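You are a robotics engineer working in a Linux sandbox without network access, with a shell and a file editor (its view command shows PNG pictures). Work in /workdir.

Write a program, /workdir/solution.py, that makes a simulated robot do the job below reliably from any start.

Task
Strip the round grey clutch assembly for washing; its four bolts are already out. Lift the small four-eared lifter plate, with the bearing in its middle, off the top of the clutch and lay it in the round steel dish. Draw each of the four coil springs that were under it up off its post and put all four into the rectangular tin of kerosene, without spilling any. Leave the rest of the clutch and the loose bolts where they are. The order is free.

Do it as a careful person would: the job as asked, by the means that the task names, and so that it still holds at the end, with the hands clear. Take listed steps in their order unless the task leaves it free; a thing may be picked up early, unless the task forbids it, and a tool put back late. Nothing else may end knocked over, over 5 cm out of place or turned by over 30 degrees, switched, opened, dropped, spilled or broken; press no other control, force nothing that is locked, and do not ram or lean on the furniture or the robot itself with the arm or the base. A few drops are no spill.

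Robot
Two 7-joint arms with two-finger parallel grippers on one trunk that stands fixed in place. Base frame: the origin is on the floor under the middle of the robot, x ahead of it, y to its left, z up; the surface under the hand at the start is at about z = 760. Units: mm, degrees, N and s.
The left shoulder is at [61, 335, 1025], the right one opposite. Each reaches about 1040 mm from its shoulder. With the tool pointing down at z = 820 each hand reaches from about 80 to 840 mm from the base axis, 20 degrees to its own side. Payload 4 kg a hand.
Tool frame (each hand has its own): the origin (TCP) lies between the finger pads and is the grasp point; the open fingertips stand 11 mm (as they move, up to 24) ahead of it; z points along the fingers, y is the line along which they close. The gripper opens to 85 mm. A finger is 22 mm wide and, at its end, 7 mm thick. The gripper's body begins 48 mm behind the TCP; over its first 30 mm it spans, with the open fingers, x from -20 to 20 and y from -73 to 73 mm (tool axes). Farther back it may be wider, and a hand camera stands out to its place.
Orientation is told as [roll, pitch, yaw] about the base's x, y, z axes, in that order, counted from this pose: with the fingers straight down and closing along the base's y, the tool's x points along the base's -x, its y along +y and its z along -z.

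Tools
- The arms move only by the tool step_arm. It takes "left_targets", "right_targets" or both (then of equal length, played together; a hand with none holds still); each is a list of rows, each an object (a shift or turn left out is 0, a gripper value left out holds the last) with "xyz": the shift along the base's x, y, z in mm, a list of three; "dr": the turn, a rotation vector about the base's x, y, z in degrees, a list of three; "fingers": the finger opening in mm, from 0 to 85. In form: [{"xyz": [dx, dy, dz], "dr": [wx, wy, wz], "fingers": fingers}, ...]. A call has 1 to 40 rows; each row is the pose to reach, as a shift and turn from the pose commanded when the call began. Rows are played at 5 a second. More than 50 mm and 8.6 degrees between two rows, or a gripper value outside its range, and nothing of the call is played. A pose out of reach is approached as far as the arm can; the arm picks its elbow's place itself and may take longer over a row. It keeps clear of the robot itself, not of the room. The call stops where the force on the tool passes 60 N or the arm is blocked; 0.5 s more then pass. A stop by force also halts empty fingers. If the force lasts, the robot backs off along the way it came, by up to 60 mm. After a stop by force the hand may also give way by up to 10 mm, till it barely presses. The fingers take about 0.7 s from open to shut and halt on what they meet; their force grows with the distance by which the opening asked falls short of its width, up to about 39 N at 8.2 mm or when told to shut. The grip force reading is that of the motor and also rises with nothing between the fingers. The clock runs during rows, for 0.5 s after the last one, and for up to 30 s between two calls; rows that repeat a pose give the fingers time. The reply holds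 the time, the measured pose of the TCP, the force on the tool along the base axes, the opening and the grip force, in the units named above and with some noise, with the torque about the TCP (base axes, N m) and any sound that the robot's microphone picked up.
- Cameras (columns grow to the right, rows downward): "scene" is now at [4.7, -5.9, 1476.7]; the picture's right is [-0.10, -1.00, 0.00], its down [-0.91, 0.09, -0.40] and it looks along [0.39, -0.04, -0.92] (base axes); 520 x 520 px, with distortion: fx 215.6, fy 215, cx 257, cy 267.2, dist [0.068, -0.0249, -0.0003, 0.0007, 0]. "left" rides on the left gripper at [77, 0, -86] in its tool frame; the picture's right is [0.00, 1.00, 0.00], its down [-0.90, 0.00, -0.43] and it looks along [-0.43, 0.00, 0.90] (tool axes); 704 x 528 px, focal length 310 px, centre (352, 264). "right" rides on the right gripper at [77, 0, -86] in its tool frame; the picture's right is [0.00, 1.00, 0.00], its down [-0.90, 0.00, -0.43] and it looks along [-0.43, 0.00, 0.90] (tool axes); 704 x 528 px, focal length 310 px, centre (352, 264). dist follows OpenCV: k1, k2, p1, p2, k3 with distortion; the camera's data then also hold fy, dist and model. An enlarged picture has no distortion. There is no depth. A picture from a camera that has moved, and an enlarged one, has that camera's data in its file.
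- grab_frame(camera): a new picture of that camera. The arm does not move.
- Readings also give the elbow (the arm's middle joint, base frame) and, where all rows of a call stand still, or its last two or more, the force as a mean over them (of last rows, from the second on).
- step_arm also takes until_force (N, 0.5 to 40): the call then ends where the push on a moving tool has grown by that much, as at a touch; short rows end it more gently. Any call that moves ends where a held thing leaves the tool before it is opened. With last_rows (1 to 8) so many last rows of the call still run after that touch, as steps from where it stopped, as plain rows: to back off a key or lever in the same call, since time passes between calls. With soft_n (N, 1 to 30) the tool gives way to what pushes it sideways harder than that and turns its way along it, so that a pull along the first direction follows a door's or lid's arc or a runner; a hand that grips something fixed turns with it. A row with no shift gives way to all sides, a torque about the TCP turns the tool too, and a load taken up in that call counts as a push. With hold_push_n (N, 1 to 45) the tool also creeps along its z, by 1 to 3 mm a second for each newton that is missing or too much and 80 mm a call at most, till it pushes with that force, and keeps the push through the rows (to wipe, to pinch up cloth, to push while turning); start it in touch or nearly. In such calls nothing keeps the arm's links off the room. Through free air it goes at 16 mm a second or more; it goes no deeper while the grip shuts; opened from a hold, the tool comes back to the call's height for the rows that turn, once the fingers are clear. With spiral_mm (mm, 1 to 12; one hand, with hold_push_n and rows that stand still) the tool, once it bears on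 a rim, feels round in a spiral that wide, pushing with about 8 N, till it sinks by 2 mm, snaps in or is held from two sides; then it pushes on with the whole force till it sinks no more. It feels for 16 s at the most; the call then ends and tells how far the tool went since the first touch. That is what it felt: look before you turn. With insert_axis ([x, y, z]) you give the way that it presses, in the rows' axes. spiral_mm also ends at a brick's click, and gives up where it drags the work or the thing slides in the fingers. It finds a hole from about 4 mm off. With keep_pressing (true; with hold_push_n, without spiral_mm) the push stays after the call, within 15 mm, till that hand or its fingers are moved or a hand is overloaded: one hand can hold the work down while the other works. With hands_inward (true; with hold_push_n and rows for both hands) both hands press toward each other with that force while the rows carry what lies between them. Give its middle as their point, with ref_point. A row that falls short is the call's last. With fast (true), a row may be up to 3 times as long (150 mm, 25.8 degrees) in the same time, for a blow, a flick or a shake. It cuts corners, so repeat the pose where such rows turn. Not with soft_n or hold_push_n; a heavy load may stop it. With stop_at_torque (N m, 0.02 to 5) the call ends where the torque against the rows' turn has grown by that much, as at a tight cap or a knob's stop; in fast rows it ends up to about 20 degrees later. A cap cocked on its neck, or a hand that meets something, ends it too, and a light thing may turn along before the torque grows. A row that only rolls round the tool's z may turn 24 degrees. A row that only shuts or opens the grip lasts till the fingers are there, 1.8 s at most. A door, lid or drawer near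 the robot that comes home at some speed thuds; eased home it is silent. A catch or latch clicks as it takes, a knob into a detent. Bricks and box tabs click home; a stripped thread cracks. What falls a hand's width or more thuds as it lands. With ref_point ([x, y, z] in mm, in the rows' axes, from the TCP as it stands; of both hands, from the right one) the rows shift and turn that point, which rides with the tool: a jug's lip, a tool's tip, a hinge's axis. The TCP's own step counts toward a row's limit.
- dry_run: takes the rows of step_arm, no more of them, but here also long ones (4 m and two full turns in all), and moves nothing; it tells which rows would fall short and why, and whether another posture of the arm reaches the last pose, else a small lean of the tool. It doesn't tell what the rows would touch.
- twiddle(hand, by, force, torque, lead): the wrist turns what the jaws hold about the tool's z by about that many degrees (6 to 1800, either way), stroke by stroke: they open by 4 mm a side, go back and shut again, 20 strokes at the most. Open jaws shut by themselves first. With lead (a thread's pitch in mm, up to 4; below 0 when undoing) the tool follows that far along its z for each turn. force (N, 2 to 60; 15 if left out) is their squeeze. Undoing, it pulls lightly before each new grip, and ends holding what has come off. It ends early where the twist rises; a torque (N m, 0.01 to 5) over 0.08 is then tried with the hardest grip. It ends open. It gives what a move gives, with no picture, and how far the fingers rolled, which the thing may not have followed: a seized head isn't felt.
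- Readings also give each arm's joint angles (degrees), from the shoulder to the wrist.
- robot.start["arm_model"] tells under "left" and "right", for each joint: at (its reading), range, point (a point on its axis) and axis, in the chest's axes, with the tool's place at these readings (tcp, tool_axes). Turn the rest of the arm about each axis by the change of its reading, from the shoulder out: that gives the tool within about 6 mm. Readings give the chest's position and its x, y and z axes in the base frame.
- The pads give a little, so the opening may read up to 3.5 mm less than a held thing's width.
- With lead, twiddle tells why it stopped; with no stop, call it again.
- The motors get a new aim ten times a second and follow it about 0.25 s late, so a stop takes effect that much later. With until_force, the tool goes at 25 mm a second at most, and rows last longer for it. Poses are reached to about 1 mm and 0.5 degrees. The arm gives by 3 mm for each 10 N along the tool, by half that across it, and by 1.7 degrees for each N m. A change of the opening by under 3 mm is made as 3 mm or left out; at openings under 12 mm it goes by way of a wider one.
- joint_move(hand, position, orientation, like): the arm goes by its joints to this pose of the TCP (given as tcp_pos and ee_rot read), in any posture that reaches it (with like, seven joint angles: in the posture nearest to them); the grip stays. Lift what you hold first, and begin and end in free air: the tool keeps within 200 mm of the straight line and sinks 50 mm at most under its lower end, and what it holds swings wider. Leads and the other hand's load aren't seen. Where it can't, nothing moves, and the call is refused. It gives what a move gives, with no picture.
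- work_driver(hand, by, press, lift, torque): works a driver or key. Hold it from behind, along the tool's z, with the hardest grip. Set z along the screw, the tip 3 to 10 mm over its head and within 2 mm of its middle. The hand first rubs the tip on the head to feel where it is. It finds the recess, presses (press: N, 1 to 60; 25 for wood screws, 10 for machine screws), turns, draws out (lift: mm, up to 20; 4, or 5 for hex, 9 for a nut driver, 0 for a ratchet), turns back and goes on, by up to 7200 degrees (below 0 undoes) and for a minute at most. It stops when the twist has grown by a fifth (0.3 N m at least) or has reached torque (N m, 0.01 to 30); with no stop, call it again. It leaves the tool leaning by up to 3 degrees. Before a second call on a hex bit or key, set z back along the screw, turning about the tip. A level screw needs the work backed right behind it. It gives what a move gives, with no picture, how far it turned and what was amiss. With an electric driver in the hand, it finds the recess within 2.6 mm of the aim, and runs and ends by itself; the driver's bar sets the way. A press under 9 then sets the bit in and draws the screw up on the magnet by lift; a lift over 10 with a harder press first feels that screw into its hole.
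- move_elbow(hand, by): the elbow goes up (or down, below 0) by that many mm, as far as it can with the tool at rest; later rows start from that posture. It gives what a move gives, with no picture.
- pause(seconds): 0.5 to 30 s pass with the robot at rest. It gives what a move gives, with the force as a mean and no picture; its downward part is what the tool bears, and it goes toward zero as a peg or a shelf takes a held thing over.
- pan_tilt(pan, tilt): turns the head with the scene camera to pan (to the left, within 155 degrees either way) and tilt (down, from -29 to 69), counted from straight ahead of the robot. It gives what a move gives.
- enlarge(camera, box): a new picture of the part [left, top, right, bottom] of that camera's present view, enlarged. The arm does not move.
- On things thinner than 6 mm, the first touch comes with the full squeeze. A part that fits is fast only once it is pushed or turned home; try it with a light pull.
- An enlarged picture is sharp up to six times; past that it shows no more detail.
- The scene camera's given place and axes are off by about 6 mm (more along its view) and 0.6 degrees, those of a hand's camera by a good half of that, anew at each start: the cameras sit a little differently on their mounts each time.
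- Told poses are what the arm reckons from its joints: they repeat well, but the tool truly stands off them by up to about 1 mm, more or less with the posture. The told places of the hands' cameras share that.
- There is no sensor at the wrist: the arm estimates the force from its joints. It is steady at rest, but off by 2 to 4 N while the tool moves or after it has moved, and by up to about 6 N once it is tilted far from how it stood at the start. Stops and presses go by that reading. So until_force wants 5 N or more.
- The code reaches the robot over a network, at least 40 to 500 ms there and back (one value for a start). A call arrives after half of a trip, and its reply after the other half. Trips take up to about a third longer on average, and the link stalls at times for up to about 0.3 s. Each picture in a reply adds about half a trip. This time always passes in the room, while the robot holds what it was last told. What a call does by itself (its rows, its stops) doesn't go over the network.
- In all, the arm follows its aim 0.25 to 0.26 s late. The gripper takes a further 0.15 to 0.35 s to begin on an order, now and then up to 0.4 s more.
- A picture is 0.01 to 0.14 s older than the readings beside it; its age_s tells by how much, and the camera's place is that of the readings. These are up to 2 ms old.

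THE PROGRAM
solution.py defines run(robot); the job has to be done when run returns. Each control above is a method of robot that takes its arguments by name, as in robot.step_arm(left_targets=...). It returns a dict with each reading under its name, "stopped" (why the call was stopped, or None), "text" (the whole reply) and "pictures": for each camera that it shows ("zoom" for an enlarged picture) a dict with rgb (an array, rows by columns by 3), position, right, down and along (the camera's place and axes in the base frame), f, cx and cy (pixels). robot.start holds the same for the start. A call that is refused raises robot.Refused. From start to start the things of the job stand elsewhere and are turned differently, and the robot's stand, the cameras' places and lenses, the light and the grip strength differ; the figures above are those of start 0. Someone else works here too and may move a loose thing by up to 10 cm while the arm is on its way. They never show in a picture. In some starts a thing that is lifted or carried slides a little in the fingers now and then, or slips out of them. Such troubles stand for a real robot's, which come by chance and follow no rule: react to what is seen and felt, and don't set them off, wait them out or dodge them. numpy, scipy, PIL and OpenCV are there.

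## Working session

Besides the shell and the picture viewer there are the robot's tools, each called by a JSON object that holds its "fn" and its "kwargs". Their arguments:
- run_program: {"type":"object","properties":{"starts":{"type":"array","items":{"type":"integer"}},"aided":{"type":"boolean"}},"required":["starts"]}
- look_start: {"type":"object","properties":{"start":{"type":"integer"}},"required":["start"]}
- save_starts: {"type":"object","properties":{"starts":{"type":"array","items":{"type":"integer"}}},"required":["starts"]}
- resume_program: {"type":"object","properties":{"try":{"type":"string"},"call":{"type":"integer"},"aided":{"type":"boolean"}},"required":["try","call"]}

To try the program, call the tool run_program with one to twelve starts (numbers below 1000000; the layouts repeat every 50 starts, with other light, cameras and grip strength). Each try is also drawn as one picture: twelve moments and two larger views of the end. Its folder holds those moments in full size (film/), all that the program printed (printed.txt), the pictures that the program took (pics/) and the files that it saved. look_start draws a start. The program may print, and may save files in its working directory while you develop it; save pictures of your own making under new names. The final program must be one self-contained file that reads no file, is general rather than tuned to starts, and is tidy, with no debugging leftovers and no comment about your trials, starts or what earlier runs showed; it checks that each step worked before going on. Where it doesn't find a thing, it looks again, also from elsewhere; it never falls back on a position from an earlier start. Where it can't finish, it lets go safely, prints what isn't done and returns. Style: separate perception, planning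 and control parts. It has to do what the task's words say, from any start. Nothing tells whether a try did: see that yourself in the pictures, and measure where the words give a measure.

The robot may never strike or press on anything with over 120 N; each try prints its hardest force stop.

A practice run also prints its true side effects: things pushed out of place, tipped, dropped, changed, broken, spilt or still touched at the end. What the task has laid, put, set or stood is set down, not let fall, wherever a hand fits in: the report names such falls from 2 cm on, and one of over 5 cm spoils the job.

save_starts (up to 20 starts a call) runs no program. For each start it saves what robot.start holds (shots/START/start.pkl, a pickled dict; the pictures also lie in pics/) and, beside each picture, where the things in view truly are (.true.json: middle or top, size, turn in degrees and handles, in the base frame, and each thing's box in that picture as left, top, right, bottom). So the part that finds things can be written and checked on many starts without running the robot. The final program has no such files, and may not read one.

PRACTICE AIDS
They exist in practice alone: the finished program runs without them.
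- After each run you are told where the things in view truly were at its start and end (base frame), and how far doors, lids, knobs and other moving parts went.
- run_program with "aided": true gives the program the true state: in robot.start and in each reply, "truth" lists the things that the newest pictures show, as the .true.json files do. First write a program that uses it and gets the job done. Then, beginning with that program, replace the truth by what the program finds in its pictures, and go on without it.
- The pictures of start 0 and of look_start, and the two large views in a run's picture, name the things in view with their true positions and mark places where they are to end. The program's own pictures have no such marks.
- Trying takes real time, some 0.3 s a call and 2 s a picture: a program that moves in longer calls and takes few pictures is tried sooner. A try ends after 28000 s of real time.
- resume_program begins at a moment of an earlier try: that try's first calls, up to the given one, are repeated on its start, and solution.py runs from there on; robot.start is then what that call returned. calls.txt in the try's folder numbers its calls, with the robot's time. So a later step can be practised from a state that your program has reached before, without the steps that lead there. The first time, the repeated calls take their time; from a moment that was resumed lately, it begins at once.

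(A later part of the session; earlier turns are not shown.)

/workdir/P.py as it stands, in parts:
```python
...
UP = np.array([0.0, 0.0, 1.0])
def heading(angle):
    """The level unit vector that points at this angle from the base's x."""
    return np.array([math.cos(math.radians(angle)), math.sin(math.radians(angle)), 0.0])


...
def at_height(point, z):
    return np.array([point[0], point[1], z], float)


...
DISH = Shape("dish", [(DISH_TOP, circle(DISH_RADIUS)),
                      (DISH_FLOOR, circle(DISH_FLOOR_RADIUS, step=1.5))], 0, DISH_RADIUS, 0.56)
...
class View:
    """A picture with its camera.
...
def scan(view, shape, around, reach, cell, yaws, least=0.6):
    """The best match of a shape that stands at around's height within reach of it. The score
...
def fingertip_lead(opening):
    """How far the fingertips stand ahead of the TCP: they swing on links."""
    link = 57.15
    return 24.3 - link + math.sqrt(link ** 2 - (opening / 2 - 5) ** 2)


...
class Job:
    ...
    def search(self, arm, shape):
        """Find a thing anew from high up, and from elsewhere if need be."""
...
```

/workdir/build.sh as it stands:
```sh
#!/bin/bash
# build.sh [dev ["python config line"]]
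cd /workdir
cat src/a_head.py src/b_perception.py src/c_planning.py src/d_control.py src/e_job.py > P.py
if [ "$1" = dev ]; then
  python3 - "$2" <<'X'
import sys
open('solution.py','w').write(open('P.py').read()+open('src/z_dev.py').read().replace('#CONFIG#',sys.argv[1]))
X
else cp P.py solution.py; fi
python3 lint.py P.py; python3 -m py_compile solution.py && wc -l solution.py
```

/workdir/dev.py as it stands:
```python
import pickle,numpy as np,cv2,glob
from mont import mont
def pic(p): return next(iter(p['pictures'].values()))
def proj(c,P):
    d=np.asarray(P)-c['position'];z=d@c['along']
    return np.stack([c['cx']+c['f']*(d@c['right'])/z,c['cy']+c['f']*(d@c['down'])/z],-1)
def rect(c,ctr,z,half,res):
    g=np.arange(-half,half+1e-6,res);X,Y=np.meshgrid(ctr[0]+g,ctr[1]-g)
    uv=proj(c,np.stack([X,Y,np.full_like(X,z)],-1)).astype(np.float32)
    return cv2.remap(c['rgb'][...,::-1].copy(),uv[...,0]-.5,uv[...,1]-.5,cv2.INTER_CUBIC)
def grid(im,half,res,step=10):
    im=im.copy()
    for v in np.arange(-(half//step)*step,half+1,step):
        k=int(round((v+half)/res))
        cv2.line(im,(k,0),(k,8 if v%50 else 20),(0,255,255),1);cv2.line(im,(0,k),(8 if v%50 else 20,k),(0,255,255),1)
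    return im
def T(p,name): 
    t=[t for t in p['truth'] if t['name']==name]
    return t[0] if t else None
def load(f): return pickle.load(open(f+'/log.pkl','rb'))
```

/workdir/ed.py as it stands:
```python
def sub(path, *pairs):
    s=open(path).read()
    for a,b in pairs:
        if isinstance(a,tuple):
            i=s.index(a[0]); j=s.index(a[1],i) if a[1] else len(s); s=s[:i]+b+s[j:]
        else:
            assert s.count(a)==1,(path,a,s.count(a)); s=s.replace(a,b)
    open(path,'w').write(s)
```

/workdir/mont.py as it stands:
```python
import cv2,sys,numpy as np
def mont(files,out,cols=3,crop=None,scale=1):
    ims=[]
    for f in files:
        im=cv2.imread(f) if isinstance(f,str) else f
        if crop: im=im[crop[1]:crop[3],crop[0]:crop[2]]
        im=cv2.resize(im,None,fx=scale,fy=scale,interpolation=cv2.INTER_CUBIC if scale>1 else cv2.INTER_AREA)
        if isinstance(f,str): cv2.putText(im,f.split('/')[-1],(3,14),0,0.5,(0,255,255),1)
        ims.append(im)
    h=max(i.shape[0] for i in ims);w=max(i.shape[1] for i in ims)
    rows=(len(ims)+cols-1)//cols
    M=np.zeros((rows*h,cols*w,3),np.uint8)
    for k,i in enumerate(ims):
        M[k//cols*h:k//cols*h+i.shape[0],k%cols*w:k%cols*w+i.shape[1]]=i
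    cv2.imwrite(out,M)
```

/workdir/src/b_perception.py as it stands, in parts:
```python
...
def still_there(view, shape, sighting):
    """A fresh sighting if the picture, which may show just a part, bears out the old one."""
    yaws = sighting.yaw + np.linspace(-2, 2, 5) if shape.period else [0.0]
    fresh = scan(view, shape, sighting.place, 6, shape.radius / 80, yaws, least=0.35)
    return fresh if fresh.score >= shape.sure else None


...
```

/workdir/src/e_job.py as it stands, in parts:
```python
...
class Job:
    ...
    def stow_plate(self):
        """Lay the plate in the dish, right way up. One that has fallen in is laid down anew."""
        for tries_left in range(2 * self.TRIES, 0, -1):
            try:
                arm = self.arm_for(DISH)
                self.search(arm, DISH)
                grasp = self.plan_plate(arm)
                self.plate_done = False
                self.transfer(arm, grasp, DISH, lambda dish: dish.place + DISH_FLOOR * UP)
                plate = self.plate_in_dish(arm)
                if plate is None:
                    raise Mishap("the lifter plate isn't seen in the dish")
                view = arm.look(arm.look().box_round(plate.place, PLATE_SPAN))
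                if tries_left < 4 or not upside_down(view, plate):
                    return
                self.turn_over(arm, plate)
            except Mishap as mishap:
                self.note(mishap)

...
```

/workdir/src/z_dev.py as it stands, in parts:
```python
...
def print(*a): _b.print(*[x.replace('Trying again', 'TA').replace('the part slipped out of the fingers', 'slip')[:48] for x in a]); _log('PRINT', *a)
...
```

{"fn": "run_program", "kwargs": {"starts": [165,166,167,168,169,200], "aided": true}}

```text
start 165: the program ran to its end; ended at 263 s after 160 calls; force stops 0; side effects: lifter tipped; picture: runs/018_start165/film.png
truly, at the start (base frame, mm): clutch lifter plate middle [650.0, -51.0, 804.0], turned -90.0 degrees; parts dish top [753.0, -372.0, 774.0], turned 49.0 degrees; worn clutch spring middle [668.0, -68.0, 785.0], turned -90.0 degrees; kerosene wash tin middle [477.0, 239.0, 797.0], turned -85.0 degrees; worn clutch spring middle [632.0, -32.0, 785.0], turned -90.0 degrees; worn clutch spring middle [632.0, -68.0, 785.0], turned -90.0 degrees; lifter bearing ring middle [650.0, -50.0, 804.0], turned to 0.0 degrees (shut 0.0, open 360.0); ribbed clutch hub middle [650.0, -50.0, 778.0], turned -90.0 degrees; clutch pressure plate middle [650.0, -50.0, 780.0], turned -90.0 degrees
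truly, at the end (base frame, mm): clutch lifter plate middle [753.0, -370.0, 778.0], turned 103.0 degrees; parts dish top [753.0, -372.0, 774.0], turned 49.0 degrees; kerosene wash tin middle [477.0, 239.0, 797.0], turned -85.0 degrees; worn clutch spring middle [667.0, -32.0, 785.0], turned -98.0 degrees; worn clutch spring middle [631.0, -32.0, 785.0], turned -90.0 degrees; worn clutch spring middle [631.0, -69.0, 785.0], turned -90.0 degrees
truly, parts that move: lifter bearing ring turns from 0 (shut) to 360 (open) degrees: 0 at the start, 0 to 0.6 on the way, 0.2 at the end; main bearing ring turns from 0 (shut) to 360 (open) degrees: 0 at the start, 0 to 0 on the way, 0 at the end
inj 277
TA: slip.
  at 84,-200,4 t0 0.89 | true 85,-198,3 t180
54 travel/glide [749.6, -355.2, 829.6] ['stopped in row 5 (right hand): the held thing left the tool; the comma']
TA: slip.
  at 96,-292,19 t0 0.79 | true 97,-290,17 t180
97 travel/glide [751.1, -371.2, 840.5] ['stopped in row 1 (right hand): the held thing left the tool; the comma']
TA: slip.
  at 109,-319,19 t0 0.78 | true 109,-317,17 t180
122 rise/slide [758.2, -370.3, 805.6] ['stopped in row 4 (right hand): the held thing left the tool; the comma']
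TA: slip.
  at 108,-320,19 t0 0.79 | true 108,-318,17 t180
plate True
clock 263.0 calls 160

start 166: the program ran to its end; ended at 118 s after 64 calls; force stops 0; side effects: none; picture: runs/018_start166/film.png
truly, at the start (base frame, mm): clutch lifter plate middle [600.0, 49.0, 804.0], turned -90.0 degrees; parts dish top [682.0, -378.0, 774.0], turned 100.0 degrees; worn clutch spring middle [618.0, 31.0, 785.0], turned -90.0 degrees; kerosene wash tin middle [535.0, 323.0, 797.0], turned -75.0 degrees; worn clutch spring middle [618.0, 68.0, 785.0], turned -90.0 degrees; worn clutch spring middle [582.0, 68.0, 785.0], turned -90.0 degrees; worn clutch spring middle [582.0, 31.0, 785.0], turned -90.0 degrees; lifter bearing ring middle [600.0, 50.0, 804.0], turned to 0.0 degrees (shut 0.0, open 360.0); ribbed clutch hub middle [600.0, 50.0, 778.0], turned -90.0 degrees; clutch pressure plate middle [600.0, 50.0, 780.0], turned -90.0 degrees
truly, at the end (base frame, mm): clutch lifter plate middle [682.0, -379.0, 778.0], turned -117.0 degrees; parts dish top [682.0, -378.0, 774.0], turned 100.0 degrees; worn clutch spring middle [618.0, 31.0, 785.0], turned -90.0 degrees; kerosene wash tin middle [535.0, 323.0, 797.0], turned -75.0 degrees; worn clutch spring middle [617.0, 68.0, 785.0], turned -97.0 degrees; worn clutch spring middle [581.0, 68.0, 785.0], turned -90.0 degrees; worn clutch spring middle [581.0, 31.0, 785.0], turned -90.0 degrees; lifter bearing ring middle [683.0, -378.0, 778.0], turned to 0.3 degrees (shut 0.0, open 360.0); steel parts dish middle [682.0, -378.0, 781.0], turned 100.0 degrees
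truly, parts that move: lifter bearing ring turns from 0 (shut) to 360 (open) degrees: 0 at the start, 0 to 0.3 on the way, 0.3 at the end; left carton flap turns from 0 (shut) to 200 (open) degrees: 183.1 at the start, 183.1 to 183.1 on the way, 183.1 at the end; main bearing ring turns from 0 (shut) to 360 (open) degrees: 0 at the start, 0 to 0 on the way, 0 at the end; connecting rod turns from 0 (shut) to 360 (open) degrees: 0 at the start, 0 to 0 on the way, 0 at the end
inj 339
TA: slip.
  at 57,-309,4 t0 0.82 | true 57,-311,3 t0
plate True
clock 118.1 calls 64

start 167: the program ran to its end; ended at 108 s after 64 calls; force stops 0; side effects: none; picture: runs/018_start167/film.png
truly, at the start (base frame, mm): clutch lifter plate middle [600.0, -1.0, 804.0], turned -90.0 degrees; parts dish top [555.0, -336.0, 774.0], turned 83.0 degrees; worn clutch spring middle [618.0, -19.0, 785.0], turned -90.0 degrees; kerosene wash tin middle [520.0, 357.0, 797.0], turned 156.0 degrees; worn clutch spring middle [618.0, 18.0, 785.0], turned -90.0 degrees; worn clutch spring middle [582.0, 18.0, 785.0], turned -90.0 degrees; worn clutch spring middle [582.0, -19.0, 785.0], turned -90.0 degrees; lifter bearing ring middle [600.0, 0.0, 804.0], turned to 0.0 degrees (shut 0.0, open 360.0); steel parts dish middle [555.0, -336.0, 781.0], turned 83.0 degrees; ribbed clutch hub middle [600.0, 0.0, 778.0], turned -90.0 degrees; clutch pressure plate middle [600.0, 0.0, 780.0], turned -90.0 degrees
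truly, at the end (base frame, mm): clutch lifter plate middle [553.0, -339.0, 778.0], turned -80.0 degrees; parts dish top [555.0, -336.0, 774.0], turned 83.0 degrees; worn clutch spring middle [618.0, -19.0, 785.0], turned -90.0 degrees; kerosene wash tin middle [520.0, 357.0, 797.0], turned 156.0 degrees; worn clutch spring middle [618.0, 18.0, 785.0], turned -90.0 degrees; worn clutch spring middle [582.0, 18.0, 785.0], turned -90.0 degrees; worn clutch spring middle [583.0, -17.0, 785.0], turned -92.0 degrees; lifter bearing ring middle [553.0, -338.0, 778.0], turned to 0.1 degrees (shut 0.0, open 360.0); steel parts dish middle [555.0, -336.0, 781.0], turned 83.0 degrees
truly, parts that move: lifter bearing ring turns from 0 (shut) to 360 (open) degrees: 0 at the start, 0 to 0.1 on the way, 0.1 at the end; main bearing ring turns from 0 (shut) to 360 (open) degrees: 0 at the start, 0 to 0 on the way, 0 at the end; connecting rod turns from 0 (shut) to 360 (open) degrees: 0 at the start, 0 to 0 on the way, 0 at the end
inj 250
TA: slip.
  at -27,-231,3 t0 0.84 | true -27,-232,3 t0
plate True
clock 107.9 calls 64

start 168: the program ran to its end; ended at 118 s after 64 calls; force stops 0; side effects: none; picture: runs/018_start168/film.png
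truly, at the start (base frame, mm): clutch lifter plate middle [600.0, -51.0, 804.0], turned -90.0 degrees; parts dish top [486.0, -468.0, 774.0], turned 23.0 degrees; worn clutch spring middle [618.0, -69.0, 785.0], turned -90.0 degrees; kerosene wash tin middle [512.0, 280.0, 797.0], turned -179.0 degrees; worn clutch spring middle [618.0, -32.0, 785.0], turned -90.0 degrees; worn clutch spring middle [582.0, -32.0, 785.0], turned -90.0 degrees; worn clutch spring middle [582.0, -69.0, 785.0], turned -90.0 degrees; lifter bearing ring middle [600.0, -50.0, 804.0], turned to 0.0 degrees (shut 0.0, open 360.0); ribbed clutch hub middle [600.0, -50.0, 778.0], turned -90.0 degrees; clutch pressure plate middle [600.0, -50.0, 780.0], turned -90.0 degrees
truly, at the end (base frame, mm): clutch lifter plate middle [485.0, -469.0, 778.0], turned -109.0 degrees; parts dish top [486.0, -468.0, 774.0], turned 23.0 degrees; worn clutch spring middle [618.0, -69.0, 785.0], turned -90.0 degrees; kerosene wash tin middle [512.0, 280.0, 797.0], turned -179.0 degrees; worn clutch spring middle [618.0, -32.0, 785.0], turned -93.0 degrees; worn clutch spring middle [582.0, -32.0, 785.0], turned -90.0 degrees; worn clutch spring middle [582.0, -69.0, 785.0], turned -90.0 degrees; lifter bearing ring middle [485.0, -468.0, 778.0], turned to -0.2 degrees (shut 0.0, open 360.0); steel parts dish middle [486.0, -468.0, 781.0], turned 23.0 degrees
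truly, parts that move: lifter bearing ring turns from 0 (shut) to 360 (open) degrees: 0 at the start, -0.2 to 0 on the way, -0.2 at the end; main bearing ring turns from 0 (shut) to 360 (open) degrees: 0 at the start, 0 to 0 on the way, 0 at the end; connecting rod turns from 0 (shut) to 360 (open) degrees: 0 at the start, 0 to 0 on the way, 0 at the end
inj 357
TA: slip.
  at -109,-306,3 t0 0.80 | true -109,-308,3 t0
plate True
clock 117.4 calls 64

start 169: the program ran to its end; ended at 209 s after 105 calls; force stops 0; side effects: none; picture: runs/018_start169/film.png
truly, at the start (base frame, mm): clutch lifter plate middle [650.0, -1.0, 804.0], turned -90.0 degrees; parts dish top [477.0, -94.0, 774.0], turned -119.0 degrees; worn clutch spring middle [668.0, -19.0, 785.0], turned -90.0 degrees; kerosene wash tin middle [573.0, 276.0, 797.0], turned -48.0 degrees; worn clutch spring middle [668.0, 18.0, 785.0], turned -90.0 degrees; worn clutch spring middle [632.0, 18.0, 785.0], turned -90.0 degrees; worn clutch spring middle [632.0, -19.0, 785.0], turned -90.0 degrees; steel parts dish middle [477.0, -94.0, 781.0], turned -119.0 degrees; lifter bearing ring middle [650.0, 0.0, 804.0], turned to 0.0 degrees (shut 0.0, open 360.0); ribbed clutch hub middle [650.0, 0.0, 778.0], turned -90.0 degrees
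truly, at the end (base frame, mm): clutch lifter plate middle [479.0, -93.0, 778.0], turned 43.0 degrees; parts dish top [477.0, -94.0, 774.0], turned -119.0 degrees; kerosene wash tin middle [573.0, 276.0, 797.0], turned -48.0 degrees; worn clutch spring middle [669.0, 18.0, 785.0], turned -90.0 degrees; worn clutch spring middle [632.0, 18.0, 785.0], turned -90.0 degrees; worn clutch spring middle [632.0, -19.0, 785.0], turned -90.0 degrees
truly, parts that move: lifter bearing ring turns from 0 (shut) to 360 (open) degrees: 0 at the start, -1 to 0 on the way, -0.6 at the end; main bearing ring turns from 0 (shut) to 360 (open) degrees: 0 at the start, 0 to 0 on the way, 0 at the end; connecting rod turns from 0 (shut) to 360 (open) degrees: 0 at the start, 0 to 0 on the way, 0 at the end
inj 114
TA: slip.
  at -74,-63,5 t0 0.88 | true -74,-64,3 t180
plate True
clock 209.1 calls 105

start 200: the program ran to its end; ended at 227 s after 105 calls; force stops 0; side effects: none; picture: runs/018_start200/film.png
truly, at the start (base frame, mm): clutch lifter plate middle [600.0, -1.0, 804.0], turned -90.0 degrees; parts dish top [596.0, -445.0, 774.0], turned 0.0 degrees; worn clutch spring middle [618.0, -18.0, 785.0], turned -90.0 degrees; kerosene wash tin middle [455.0, 219.0, 797.0], turned -12.0 degrees; worn clutch spring middle [618.0, 18.0, 785.0], turned -90.0 degrees; worn clutch spring middle [582.0, 18.0, 785.0], turned -90.0 degrees; worn clutch spring middle [582.0, -18.0, 785.0], turned -90.0 degrees; lifter bearing ring middle [600.0, 0.0, 804.0], turned to 0.0 degrees (shut 0.0, open 360.0); ribbed clutch hub middle [600.0, 0.0, 778.0], turned -90.0 degrees; clutch pressure plate middle [600.0, 0.0, 780.0], turned -90.0 degrees
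truly, at the end (base frame, mm): clutch lifter plate middle [594.0, -444.0, 778.0], turned 144.0 degrees; parts dish top [596.0, -445.0, 774.0], turned 0.0 degrees; worn clutch spring middle [618.0, -18.0, 785.0], turned -90.0 degrees; kerosene wash tin middle [455.0, 219.0, 797.0], turned -12.0 degrees; worn clutch spring middle [618.0, 18.0, 785.0], turned -92.0 degrees; worn clutch spring middle [582.0, 18.0, 785.0], turned -90.0 degrees; worn clutch spring middle [582.0, -18.0, 785.0], turned -90.0 degrees; lifter bearing ring middle [595.0, -444.0, 778.0], turned to -1.0 degrees (shut 0.0, open 360.0); steel parts dish middle [596.0, -445.0, 781.0], turned 0.0 degrees
truly, parts that move: lifter bearing ring turns from 0 (shut) to 360 (open) degrees: 0 at the start, -1 to 0 on the way, -1 at the end; main bearing ring turns from 0 (shut) to 360 (open) degrees: 0 at the start, 0 to 0 on the way, 0 at the end; connecting rod turns from 0 (shut) to 360 (open) degrees: 0 at the start, 0 to 0 on the way, 0 at the end
inj 382
TA: slip.
  at 9,-331,5 t0 0.86 | true 9,-330,3 t180
plate True
clock 227.3 calls 105
```

```bash
cd /workdir && sed -i 's/for tries_left in range(2 \* self.TRIES, 0, -1):/for tries_left in range(3 * self.TRIES, 0, -1):/' src/e_job.py && ./build.sh dev ""
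```

```text
1513 solution.py
```

{"fn": "run_program", "kwargs": {"starts": [160,162,165,56,101,108,113,119], "aided": true}}

```text
start 160: the program ran to its end; ended at 203 s after 95 calls; force stops 0; side effects: none; picture: runs/019_start160/film.png
truly, at the start (base frame, mm): clutch lifter plate middle [650.0, 49.0, 804.0], turned -90.0 degrees; parts dish top [730.0, -415.0, 774.0], turned 166.0 degrees; kerosene wash tin middle [643.0, 398.0, 797.0], turned -85.0 degrees; worn clutch spring middle [668.0, 68.0, 785.0], turned -90.0 degrees; worn clutch spring middle [632.0, 68.0, 785.0], turned -90.0 degrees; worn clutch spring middle [632.0, 31.0, 785.0], turned -90.0 degrees; lifter bearing ring middle [650.0, 50.0, 804.0], turned to 0.0 degrees (shut 0.0, open 360.0); ribbed clutch hub middle [650.0, 50.0, 778.0], turned -90.0 degrees; clutch pressure plate middle [650.0, 50.0, 780.0], turned -90.0 degrees
truly, at the end (base frame, mm): clutch lifter plate middle [730.0, -417.0, 778.0], turned -90.0 degrees; parts dish top [730.0, -415.0, 774.0], turned 166.0 degrees; kerosene wash tin middle [643.0, 398.0, 797.0], turned -85.0 degrees; lifter bearing ring middle [730.0, -417.0, 778.0], turned to -0.0 degrees (shut 0.0, open 360.0); steel parts dish middle [730.0, -415.0, 781.0], turned 166.0 degrees
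truly, parts that move: lifter bearing ring turns from 0 (shut) to 360 (open) degrees: 0 at the start, 0 to 0 on the way, -0 at the end; left carton flap turns from 0 (shut) to 200 (open) degrees: 183.1 at the start, 183.1 to 183.1 on the way, 183.1 at the end; front carton flap turns from 0 (shut) to 200 (open) degrees: 176.1 at the start, 176.1 to 176.1 on the way, 176.1 at the end; main bearing ring turns from 0 (shut) to 360 (open) degrees: 0 at the start, 0 to 0 on the way, 0 at the end; connecting rod turns from 0 (shut) to 360 (open) degrees: 0 at the start, 0 to 0 on the way, 0 at the end
Done: the lifter plate lies in the dish and the 
clock 203.3 calls 95

start 162: the program ran to its end; ended at 180 s after 95 calls; force stops 0; side effects: none; picture: runs/019_start162/film.png
truly, at the start (base frame, mm): clutch lifter plate middle [650.0, -51.0, 804.0], turned -90.0 degrees; parts dish top [657.0, -490.0, 774.0], turned -142.0 degrees; worn clutch spring middle [668.0, -68.0, 785.0], turned -90.0 degrees; kerosene wash tin middle [625.0, 303.0, 797.0], turned -97.0 degrees; worn clutch spring middle [632.0, -32.0, 785.0], turned -90.0 degrees; worn clutch spring middle [632.0, -68.0, 785.0], turned -90.0 degrees; lifter bearing ring middle [650.0, -50.0, 804.0], turned to 0.0 degrees (shut 0.0, open 360.0); ribbed clutch hub middle [650.0, -50.0, 778.0], turned -90.0 degrees; clutch pressure plate middle [650.0, -50.0, 780.0], turned -90.0 degrees
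truly, at the end (base frame, mm): clutch lifter plate middle [657.0, -490.0, 778.0], turned -90.0 degrees; parts dish top [657.0, -490.0, 774.0], turned -142.0 degrees; kerosene wash tin middle [625.0, 303.0, 797.0], turned -97.0 degrees; lifter bearing ring middle [657.0, -489.0, 778.0], turned to -0.0 degrees (shut 0.0, open 360.0); steel parts dish middle [657.0, -490.0, 781.0], turned -142.0 degrees
truly, parts that move: lifter bearing ring turns from 0 (shut) to 360 (open) degrees: 0 at the start, 0 to 0 on the way, -0 at the end; main bearing ring turns from 0 (shut) to 360 (open) degrees: 0 at the start, 0 to 0 on the way, 0 at the end; connecting rod turns from 0 (shut) to 360 (open) degrees: 0 at the start, 0 to 0 on the way, 0 at the end
Done: the lifter plate lies in the dish and the 
clock 180.2 calls 95

start 165: the program ran to its end; ended at 195 s after 95 calls; force stops 0; side effects: none; picture: runs/019_start165/film.png
truly, at the start (base frame, mm): clutch lifter plate middle [650.0, -51.0, 804.0], turned -90.0 degrees; parts dish top [753.0, -372.0, 774.0], turned 49.0 degrees; worn clutch spring middle [668.0, -68.0, 785.0], turned -90.0 degrees; kerosene wash tin middle [477.0, 239.0, 797.0], turned -85.0 degrees; worn clutch spring middle [632.0, -32.0, 785.0], turned -90.0 degrees; worn clutch spring middle [632.0, -68.0, 785.0], turned -90.0 degrees; lifter bearing ring middle [650.0, -50.0, 804.0], turned to 0.0 degrees (shut 0.0, open 360.0); ribbed clutch hub middle [650.0, -50.0, 778.0], turned -90.0 degrees; clutch pressure plate middle [650.0, -50.0, 780.0], turned -90.0 degrees
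truly, at the end (base frame, mm): clutch lifter plate middle [753.0, -374.0, 778.0], turned -95.0 degrees; parts dish top [753.0, -372.0, 774.0], turned 49.0 degrees; kerosene wash tin middle [477.0, 239.0, 797.0], turned -85.0 degrees
truly, parts that move: lifter bearing ring turns from 0 (shut) to 360 (open) degrees: 0 at the start, 0 to 0 on the way, 0 at the end; main bearing ring turns from 0 (shut) to 360 (open) degrees: 0 at the start, 0 to 0 on the way, 0 at the end; connecting rod turns from 0 (shut) to 360 (open) degrees: 0 at the start, 0 to 0 on the way, 0 at the end
Done: the lifter plate lies in the dish and the 
clock 194.9 calls 95

start 56: the program ran to its end; ended at 191 s after 99 calls; force stops 0; side effects: none; picture: runs/019_start56/film.png
truly, at the start (base frame, mm): clutch lifter plate middle [550.0, -51.0, 804.0], turned -90.0 degrees; parts dish top [425.0, -406.0, 774.0], turned -175.0 degrees; worn clutch spring middle [568.0, -69.0, 785.0], turned -90.0 degrees; kerosene wash tin middle [467.0, 185.0, 797.0], turned 9.0 degrees; worn clutch spring middle [568.0, -32.0, 785.0], turned -90.0 degrees; worn clutch spring middle [532.0, -32.0, 785.0], turned -90.0 degrees; worn clutch spring middle [532.0, -68.0, 785.0], turned -90.0 degrees; lifter bearing ring middle [550.0, -50.0, 804.0], turned to 0.0 degrees (shut 0.0, open 360.0); ribbed clutch hub middle [550.0, -50.0, 778.0], turned -90.0 degrees; clutch pressure plate middle [550.0, -50.0, 780.0], turned -90.0 degrees; steel parts dish middle [425.0, -406.0, 781.0], turned -175.0 degrees
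truly, at the end (base frame, mm): clutch lifter plate middle [423.0, -408.0, 778.0], turned -91.0 degrees; parts dish top [425.0, -406.0, 774.0], turned -175.0 degrees; kerosene wash tin middle [467.0, 185.0, 797.0], turned 9.0 degrees; lifter bearing ring middle [423.0, -408.0, 778.0], turned to 0.0 degrees (shut 0.0, open 360.0); steel parts dish middle [425.0, -406.0, 781.0], turned -175.0 degrees
truly, parts that move: lifter bearing ring turns from 0 (shut) to 360 (open) degrees: 0 at the start, 0 to 0 on the way, 0 at the end; main bearing ring turns from 0 (shut) to 360 (open) degrees: 0 at the start, 0 to 0 on the way, 0 at the end; connecting rod turns from 0 (shut) to 360 (open) degrees: 0 at the start, 0 to 0 on the way, 0 at the end; lower bearing ring turns from 0 (shut) to 360 (open) degrees: 0 at the start, 0 to 0 on the way, 0 at the end
Done: the lifter plate lies in the dish and the 
clock 190.6 calls 99

start 101: the program ran to its end; ended at 217 s after 95 calls; force stops 0; side effects: none; picture: runs/019_start101/film.png
truly, at the start (base frame, mm): clutch lifter plate middle [650.0, -51.0, 804.0], turned -90.0 degrees; parts dish top [747.0, -420.0, 774.0], turned -141.0 degrees; worn clutch spring middle [668.0, -69.0, 785.0], turned -90.0 degrees; kerosene wash tin middle [618.0, 293.0, 797.0], turned 150.0 degrees; worn clutch spring middle [668.0, -32.0, 785.0], turned -90.0 degrees; worn clutch spring middle [632.0, -32.0, 785.0], turned -90.0 degrees; worn clutch spring middle [632.0, -69.0, 785.0], turned -90.0 degrees; lifter bearing ring middle [650.0, -50.0, 804.0], turned to 0.0 degrees (shut 0.0, open 360.0); ribbed clutch hub middle [650.0, -50.0, 778.0], turned -90.0 degrees; clutch pressure plate middle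 [650.0, -50.0, 780.0], turned -90.0 degrees
truly, at the end (base frame, mm): clutch lifter plate middle [747.0, -419.0, 778.0], turned -90.0 degrees; parts dish top [747.0, -420.0, 774.0], turned -141.0 degrees; kerosene wash tin middle [618.0, 293.0, 797.0], turned 150.0 degrees; lifter bearing ring middle [747.0, -418.0, 778.0], turned to 0.0 degrees (shut 0.0, open 360.0)
truly, parts that move: lifter bearing ring turns from 0 (shut) to 360 (open) degrees: 0 at the start, 0 to 0 on the way, 0 at the end; left carton flap turns from 0 (shut) to 200 (open) degrees: 183.1 at the start, 183.1 to 183.1 on the way, 183.1 at the end; main bearing ring turns from 0 (shut) to 360 (open) degrees: 0 at the start, 0 to 0 on the way, 0 at the end; connecting rod turns from 0 (shut) to 360 (open) degrees: 0 at the start, 0 to 0 on the way, 0 at the end
Done: the lifter plate lies in the dish and the 
clock 216.7 calls 95

start 108: the program ran to its end; ended at 183 s after 95 calls; force stops 0; side effects: none; picture: runs/019_start108/film.png
truly, at the start (base frame, mm): clutch lifter plate middle [600.0, 49.0, 804.0], turned -90.0 degrees; parts dish top [491.0, -210.0, 774.0], turned 59.0 degrees; worn clutch spring middle [618.0, 31.0, 785.0], turned -90.0 degrees; kerosene wash tin middle [478.0, 317.0, 797.0], turned -130.0 degrees; worn clutch spring middle [618.0, 68.0, 785.0], turned -90.0 degrees; worn clutch spring middle [582.0, 68.0, 785.0], turned -90.0 degrees; worn clutch spring middle [582.0, 31.0, 785.0], turned -90.0 degrees; steel parts dish middle [491.0, -210.0, 781.0], turned 59.0 degrees; lifter bearing ring middle [600.0, 50.0, 804.0], turned to 0.0 degrees (shut 0.0, open 360.0); ribbed clutch hub middle [600.0, 50.0, 778.0],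 turned -90.0 degrees; clutch pressure plate middle [600.0, 50.0, 780.0], turned -90.0 degrees
truly, at the end (base frame, mm): clutch lifter plate middle [490.0, -211.0, 778.0], turned -90.0 degrees; parts dish top [491.0, -210.0, 774.0], turned 59.0 degrees; kerosene wash tin middle [478.0, 317.0, 797.0], turned -130.0 degrees; lifter bearing ring middle [490.0, -210.0, 778.0], turned to -0.0 degrees (shut 0.0, open 360.0); steel parts dish middle [491.0, -210.0, 781.0], turned 59.0 degrees
truly, parts that move: lifter bearing ring turns from 0 (shut) to 360 (open) degrees: 0 at the start, 0 to 0 on the way, -0 at the end; main bearing ring turns from 0 (shut) to 360 (open) degrees: 0 at the start, 0 to 0 on the way, 0 at the end; connecting rod turns from 0 (shut) to 360 (open) degrees: 0 at the start, 0 to 0 on the way, 0 at the end
Done: the lifter plate lies in the dish and the 
clock 183.2 calls 95

start 113: the program ran to its end; ended at 237 s after 112 calls; force stops 0; side effects: none; picture: runs/019_start113/film.png
truly, at the start (base frame, mm): clutch lifter plate middle [600.0, 49.0, 804.0], turned -90.0 degrees; parts dish top [777.0, -326.0, 774.0], turned -98.0 degrees; worn clutch spring middle [618.0, 31.0, 785.0], turned -90.0 degrees; kerosene wash tin middle [545.0, 243.0, 797.0], turned -151.0 degrees; worn clutch spring middle [618.0, 68.0, 785.0], turned -90.0 degrees; worn clutch spring middle [582.0, 68.0, 785.0], turned -90.0 degrees; worn clutch spring middle [582.0, 31.0, 785.0], turned -90.0 degrees; lifter bearing ring middle [600.0, 50.0, 804.0], turned to 0.0 degrees (shut 0.0, open 360.0); ribbed clutch hub middle [600.0, 50.0, 778.0], turned -90.0 degrees; clutch pressure plate middle [600.0, 50.0, 780.0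], turned -90.0 degrees
truly, at the end (base frame, mm): clutch lifter plate middle [776.0, -327.0, 778.0], turned -92.0 degrees; parts dish top [777.0, -326.0, 774.0], turned -98.0 degrees; kerosene wash tin middle [545.0, 243.0, 797.0], turned -151.0 degrees
truly, parts that move: lifter bearing ring turns from 0 (shut) to 360 (open) degrees: 0 at the start, -0.1 to 0 on the way, -0.1 at the end; left carton flap turns from 0 (shut) to 200 (open) degrees: 183.1 at the start, 183.1 to 183.1 on the way, 183.1 at the end; main bearing ring turns from 0 (shut) to 360 (open) degrees: 0 at the start, 0 to 0 on the way, 0 at the end; connecting rod turns from 0 (shut) to 360 (open) degrees: 0 at the start, 0 to 0 on the way, 0 at the end; lower bearing ring turns from 0 (shut) to 360 (open) degrees: 0 at the start, 0 to 0 on the way, 0 at the end
20 travel/glide [601.8, 45.9, 832.5] ['stopped in row 1 (right hand): the held thing left the tool; the comma']
TA: slip.
Done: the lifter plate lies in the dish and the 
clock 236.4 calls 112

start 119: the program ran to its end; ended at 192 s after 95 calls; force stops 0; side effects: none; picture: runs/019_start119/film.png
truly, at the start (base frame, mm): clutch lifter plate middle [650.0, -1.0, 804.0], turned -90.0 degrees; parts dish top [477.0, -94.0, 774.0], turned -119.0 degrees; worn clutch spring middle [668.0, -19.0, 785.0], turned -90.0 degrees; kerosene wash tin middle [573.0, 276.0, 797.0], turned -48.0 degrees; worn clutch spring middle [668.0, 18.0, 785.0], turned -90.0 degrees; worn clutch spring middle [632.0, 18.0, 785.0], turned -90.0 degrees; worn clutch spring middle [632.0, -19.0, 785.0], turned -90.0 degrees; steel parts dish middle [477.0, -94.0, 781.0], turned -119.0 degrees; lifter bearing ring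 middle [650.0, 0.0, 804.0], turned to 0.0 degrees (shut 0.0, open 360.0); ribbed clutch hub middle [650.0, 0.0, 778.0], turned -90.0 degrees; clutch pressure plate middle [650.0, 0.0, 780.0], turned -90.0 degrees
truly, at the end (base frame, mm): clutch lifter plate middle [475.0, -97.0, 778.0], turned -91.0 degrees; parts dish top [477.0, -94.0, 774.0], turned -119.0 degrees; kerosene wash tin middle [573.0, 276.0, 797.0], turned -48.0 degrees
truly, parts that move: lifter bearing ring turns from 0 (shut) to 360 (open) degrees: 0 at the start, 0 to 0 on the way, -0 at the end; main bearing ring turns from 0 (shut) to 360 (open) degrees: 0 at the start, 0 to 0 on the way, 0 at the end; lower bearing ring turns from 0 (shut) to 360 (open) degrees: 0 at the start, 0 to 0 on the way, 0 at the end
Done: the lifter plate lies in the dish and the 
clock 192.0 calls 95
```

```bash
cd /workdir && python3 - <<'E'
import glob,re
for f in sorted(glob.glob('runs/019*/log.txt')):
    L=open(f).read().split('\n'); ev=[]
    for i,l in enumerate(L):
        if 'left the tool' in l: ev.append('SLIP')
        if 'set_down/release' in l:
            p=L[i-1]; m=re.search(r' [lr] ([\d.]+) \[([^\]]*)\] \[([^\]]*)\].* w ([\d.]+)',p)
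            if m: ev.append('%s%.1f/%.1f'%('P' if float(m.group(4))>40 else 's',float(m.group(2).split(',')[2])-760,float(m.group(4))))
    print(f.split('/')[1],' '.join(ev))
from dev import *
for f in sorted(glob.glob('runs/019*')+glob.glob('runs/018*')+glob.glob('runs/017*')+glob.glob('runs/016*')):
    out=[]
    for tag,cam,last,o in load(f):
        h=cam; w=last[h+'_opening']
        if 10<w<75 and last[h+'_finger_force']>10:
            tcp=np.array(last[h+'_tcp_pos'])
            T=[x for x in o.get('truth',[]) if x['name'] in('clutch lifter plate','worn clutch spring') and np.linalg.norm(x['centre']-tcp)<45]
            out+=['%s%.0f t%d F%d'%('P' if w>40 else 's',tcp[2]-x['centre'][2],x['tilt'],last[h+'_finger_force']) for x in T]
    print(f[5:],' | '.join(out))
E
```

```text
019_start101 P30.6/69.9 s46.9/15.7 s43.8/15.7 s48.6/15.7 s49.0/15.7
019_start108 P30.5/70.1 s49.1/15.7 s49.8/15.7 s49.1/15.7 s47.0/15.7
019_start113 SLIP P30.7/70.6 s48.8/15.6 s49.2/15.6 s47.6/15.6 s49.8/15.6
019_start119 P30.5/70.0 s49.3/15.6 s46.7/15.6 s49.5/15.6 s49.2/15.6
019_start160 P30.7/70.6 s49.0/15.5 s48.1/15.5 s48.9/15.5 s49.5/15.5
019_start162 P30.6/70.3 s49.7/15.5 s46.5/15.5 s49.6/15.5 s50.0/15.5
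019_start165 P30.3/69.9 s49.2/15.6 s47.9/15.6 s49.6/15.6 s48.6/15.6
019_start56 P30.4/69.9 s48.6/15.7 s44.3/15.7 s46.0/15.7 s48.6/15.7
016_start157 P13 t1 F44
016_start158 
016_start159 
016_start160 P12 t180 F43
016_start161 P8 t16 F34
016_start162 
017_start158 P8 t13 F24
017_start159 P14 t37 F26
017_start160 P9 t4 F43
017_start162 P9 t16 F21
017_start163 P7 t13 F23
017_start164 P12 t17 F27
018_start165 P18 t180 F30 | P13 t179 F30
018_start166 P12 t0 F36
018_start167 P12 t1 F26
018_start168 P12 t0 F19
018_start169 P17 t179 F40 | P5 t0 F44
018_start200 P13 t179 F34 | P5 t0 F36
019_start101 P5 t0 F30 | s29 t1 F30 | s26 t0 F31 | s31 t1 F30 | s30 t3 F31
019_start108 P4 t0 F28 | s31 t1 F29 | s32 t0 F29 | s32 t1 F28 | s30 t0 F28
019_start113 P5 t3 F42 | s31 t1 F43 | s31 t0 F42 | s30 t1 F43 | s32 t1 F42
019_start119 P5 t0 F25 | s31 t0 F25 | s29 t0 F25 | s32 t1 F25 | s31 t1 F26
019_start160 P4 t1 F43 | s31 t0 F43 | s31 t1 F44 | s30 t0 F43 | s31 t1 F44
019_start162 P5 t0 F21 | s32 t0 F21 | s31 t1 F22 | s31 t2 F21 | s31 t4 F22
019_start165 P5 t1 F29 | s31 t1 F30 | s30 t0 F30 | s31 t1 F31 | s30 t3 F30
019_start56 P4 t0 F39 | P4 t0 F39 | P4 t0 F39 | s30 t1 F39 | s27 t0 F39 | s28 t1 F39 | s30 t1 F39
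```

```bash
cd /workdir && for s in dish tin; do echo $s; grep -h "still_there $s" runs/01[5-9]*/log.txt | sed -E 's/.*, ([0-9.]+)\) t.*/\1/; s/.*None.*/None/' | sort | tr '\n' ' '; echo; done; grep -B3 -A8 "still_there dish None" runs/019_start56/log.txt | cut -c1-150; python3 - <<'E'
from dev import *
ims=[]
for f in ('runs/019_start56','runs/019_start101'):
  for tag,cam,last,o in load(f):
    if 10<last[cam+'_opening']<75 and last[cam+'_finger_force']>10: ims.append(pic(o)['rgb'][...,::-1].copy())
mont([ims[i] for i in (0,2,6,7,8,11)],'m.png',cols=3,scale=.6)
E
```

```text
dish
0.57 0.57 0.59 0.61 0.62 0.62 0.63 0.64 0.64 0.64 0.66 0.67 0.67 0.67 0.68 0.68 0.69 0.69 0.69 0.7 0.73 0.73 0.76 0.78 0.78 0.79 0.79 0.85 0.88 None 
tin
0.87 0.88 0.88 0.88 0.89 0.89 0.89 0.89 0.89 0.89 0.89 0.9 0.9 0.9 0.9 0.9 0.9 0.9 0.9 0.9 0.9 0.91 0.91 0.91 0.91 0.91 0.91 0.91 0.91 0.91 0.91 0.91 0.91 0.91 0.91 0.92 0.92 0.92 0.92 0.93 0.93 0.93 0.93 0.93 
19 rise/slide r 34.5 [550.8, -50.0, 829.8] [-0.1, 0.2, -44.9] F [-2.1, -0.9, -2.1] w 69.9 e 1302 j [17, 49, -24, 77, 21, 58, 91] []
20 travel/glide r 38.4 [422.2, -405.9, 830.1] [0.0, 0.2, -44.9] F [1.5, 0.1, -0.7] w 69.9 e 1388 j [-33, 31, -29, 117, 24, 38, 124] []
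21 grab_frame {'camera': 'right'} 6
    still_there dish None t0.0
22 travel/glide r 41.0 [428.2, -411.6, 1021.4] [0.1, 0.0, -44.9] F [0.4, 0.4, -2.0] w 69.9 e 1433 j [-43, 15, -38, 98, 9, 71, 138] []
23 grab_frame {'camera': 'right'} 7
    locate dish (array([ 425.5, -405.5,  761.2]), 0.0, 0.87) t0.3
24 travel/glide r 43.7 [425.4, -405.2, 829.9] [0.1, -0.1, -44.9] F [0.6, -1.5, -2.2] w 69.9 e 1387 j [-33, 31, -29, 117, 24, 37, 123] []
25 grab_frame {'camera': 'right'} 8
    still_there dish (array([ 424.6, -407.3,  761.2]), 0.0, 0.57) t0.0
26 travel/glide r 44.9 [425.3, -407.8, 829.9] [0.1, 0.0, -44.9] F [-0.8, 0.2, -3.6] w 69.9 e 1387 j [-33, 31, -29, 117, 24, 38, 124] []
27 lower/_feel_down r 48.7 [424.4, -407.6, 790.4] [0.0, 0.0, -44.9] F [0.6, -1.5, -1.1] w 69.9 e 1368 j [-30, 36, -25, 119, 28, 31, 120] ['stopped in 
```

View /workdir/m.png

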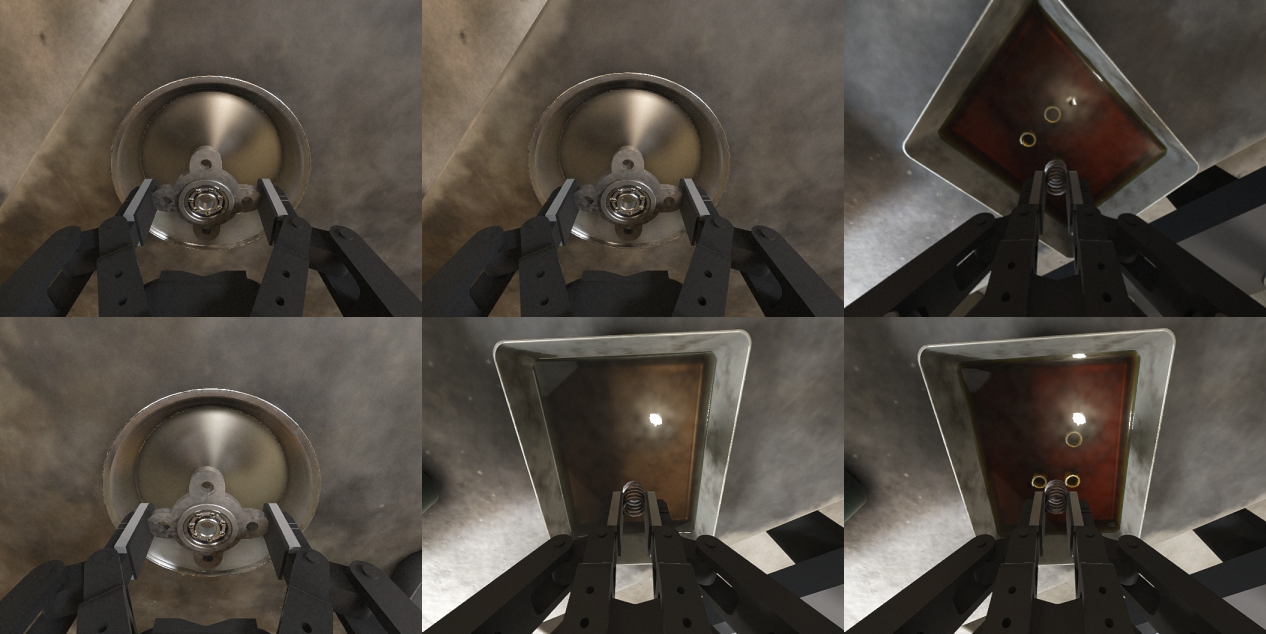

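```bash
cd /workdir && cat > t22.py <<'E'
from dev import *
from P import *
import re
rng=np.random.default_rng(0)
D=[]
for f in sorted(glob.glob('runs/01[5-9]*')):
    txt=open(f+'/log.txt').read()
    for tag,cam,last,o in load(f):
        w=last[cam+'_opening']; tcp=np.array(last[cam+'_tcp_pos'])
        if 40<w<75 and last[cam+'_finger_force']>10 and tcp[2]<900:
            m=re.findall(r'ring \[[^\]]*\] \[([^\]]*)\]',txt)[0]; mount=np.array(m.split(),float)
            v=View(pic(o),mount,w,[(tcp-fingertip_lead(w)*UP,1.25*35.7)])
            D.append((v,at_height(T(o,'steel parts dish')['centre'] if T(o,'steel parts dish') else T(o,'parts dish')['centre'],761)))
print(len(D))
for div,least in ((80,.35),(55,.35),(40,.35),(40,.25)):
    tr=[scan(v,DISH,c,6,DISH.radius/div,[0.],least=least).score for v,c in D]
    out=[]
    for d in (12,20,35,60,100):
        out.append(max(scan(v,DISH,c+d*heading(a),6,DISH.radius/div,[0.],least=least).score for v,c in D[::2] for a in range(0,360,45)))
    print(div,least,np.percentile(tr,[0,10,50]).round(2),np.round(out,2))
E
python3 t22.py; for s in dish; do grep -h "locate $s" runs/01[5-9]*/log.txt | sed -E 's/.*, ([0-9.]+)\) t.*/\1/' | sort | uniq -c | awk '{printf "%s:%s ",$2,$1}'; done
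```

```text
30
80 0.35 [0.56 0.58 0.64] [0.64 0.4  0.26 0.23 0.14]
55 0.35 [0.55 0.61 0.66] [0.7  0.47 0.3  0.17 0.12]
40 0.35 [0.53 0.55 0.62] [0.7  0.43 0.29 0.16 0.09]
40 0.25 [0.53 0.55 0.62] [0.7  0.43 0.29 0.23 0.12]
0.38:2 0.39:2 0.4:4 0.43:1 0.44:2 0.46:2 0.47:1 0.49:2 0.5:5 0.51:2 0.52:2 0.62:1 0.65:1 0.69:1 0.71:1 0.73:2 0.74:6 0.75:2 0.76:4 0.77:7 0.78:10 0.79:13 0.8:28 0.81:17 0.82:18 0.83:11 0.84:15 0.85:9 0.86:12 0.87:4 0.88:4 0.89:5 0.94:2 0.95:1 
```

```bash
cd /workdir && python3 - <<'E'
from ed import sub
sub('src/b_perception.py',("return fresh if fresh.score >= shape.sure else None","return fresh if fresh.score >= shape.sure - 0.1 else None"))
E
./build.sh dev "CONFIG.update(spring=3, p=.7, spring_at=(-8,45))"
```

```text
1513 solution.py
```

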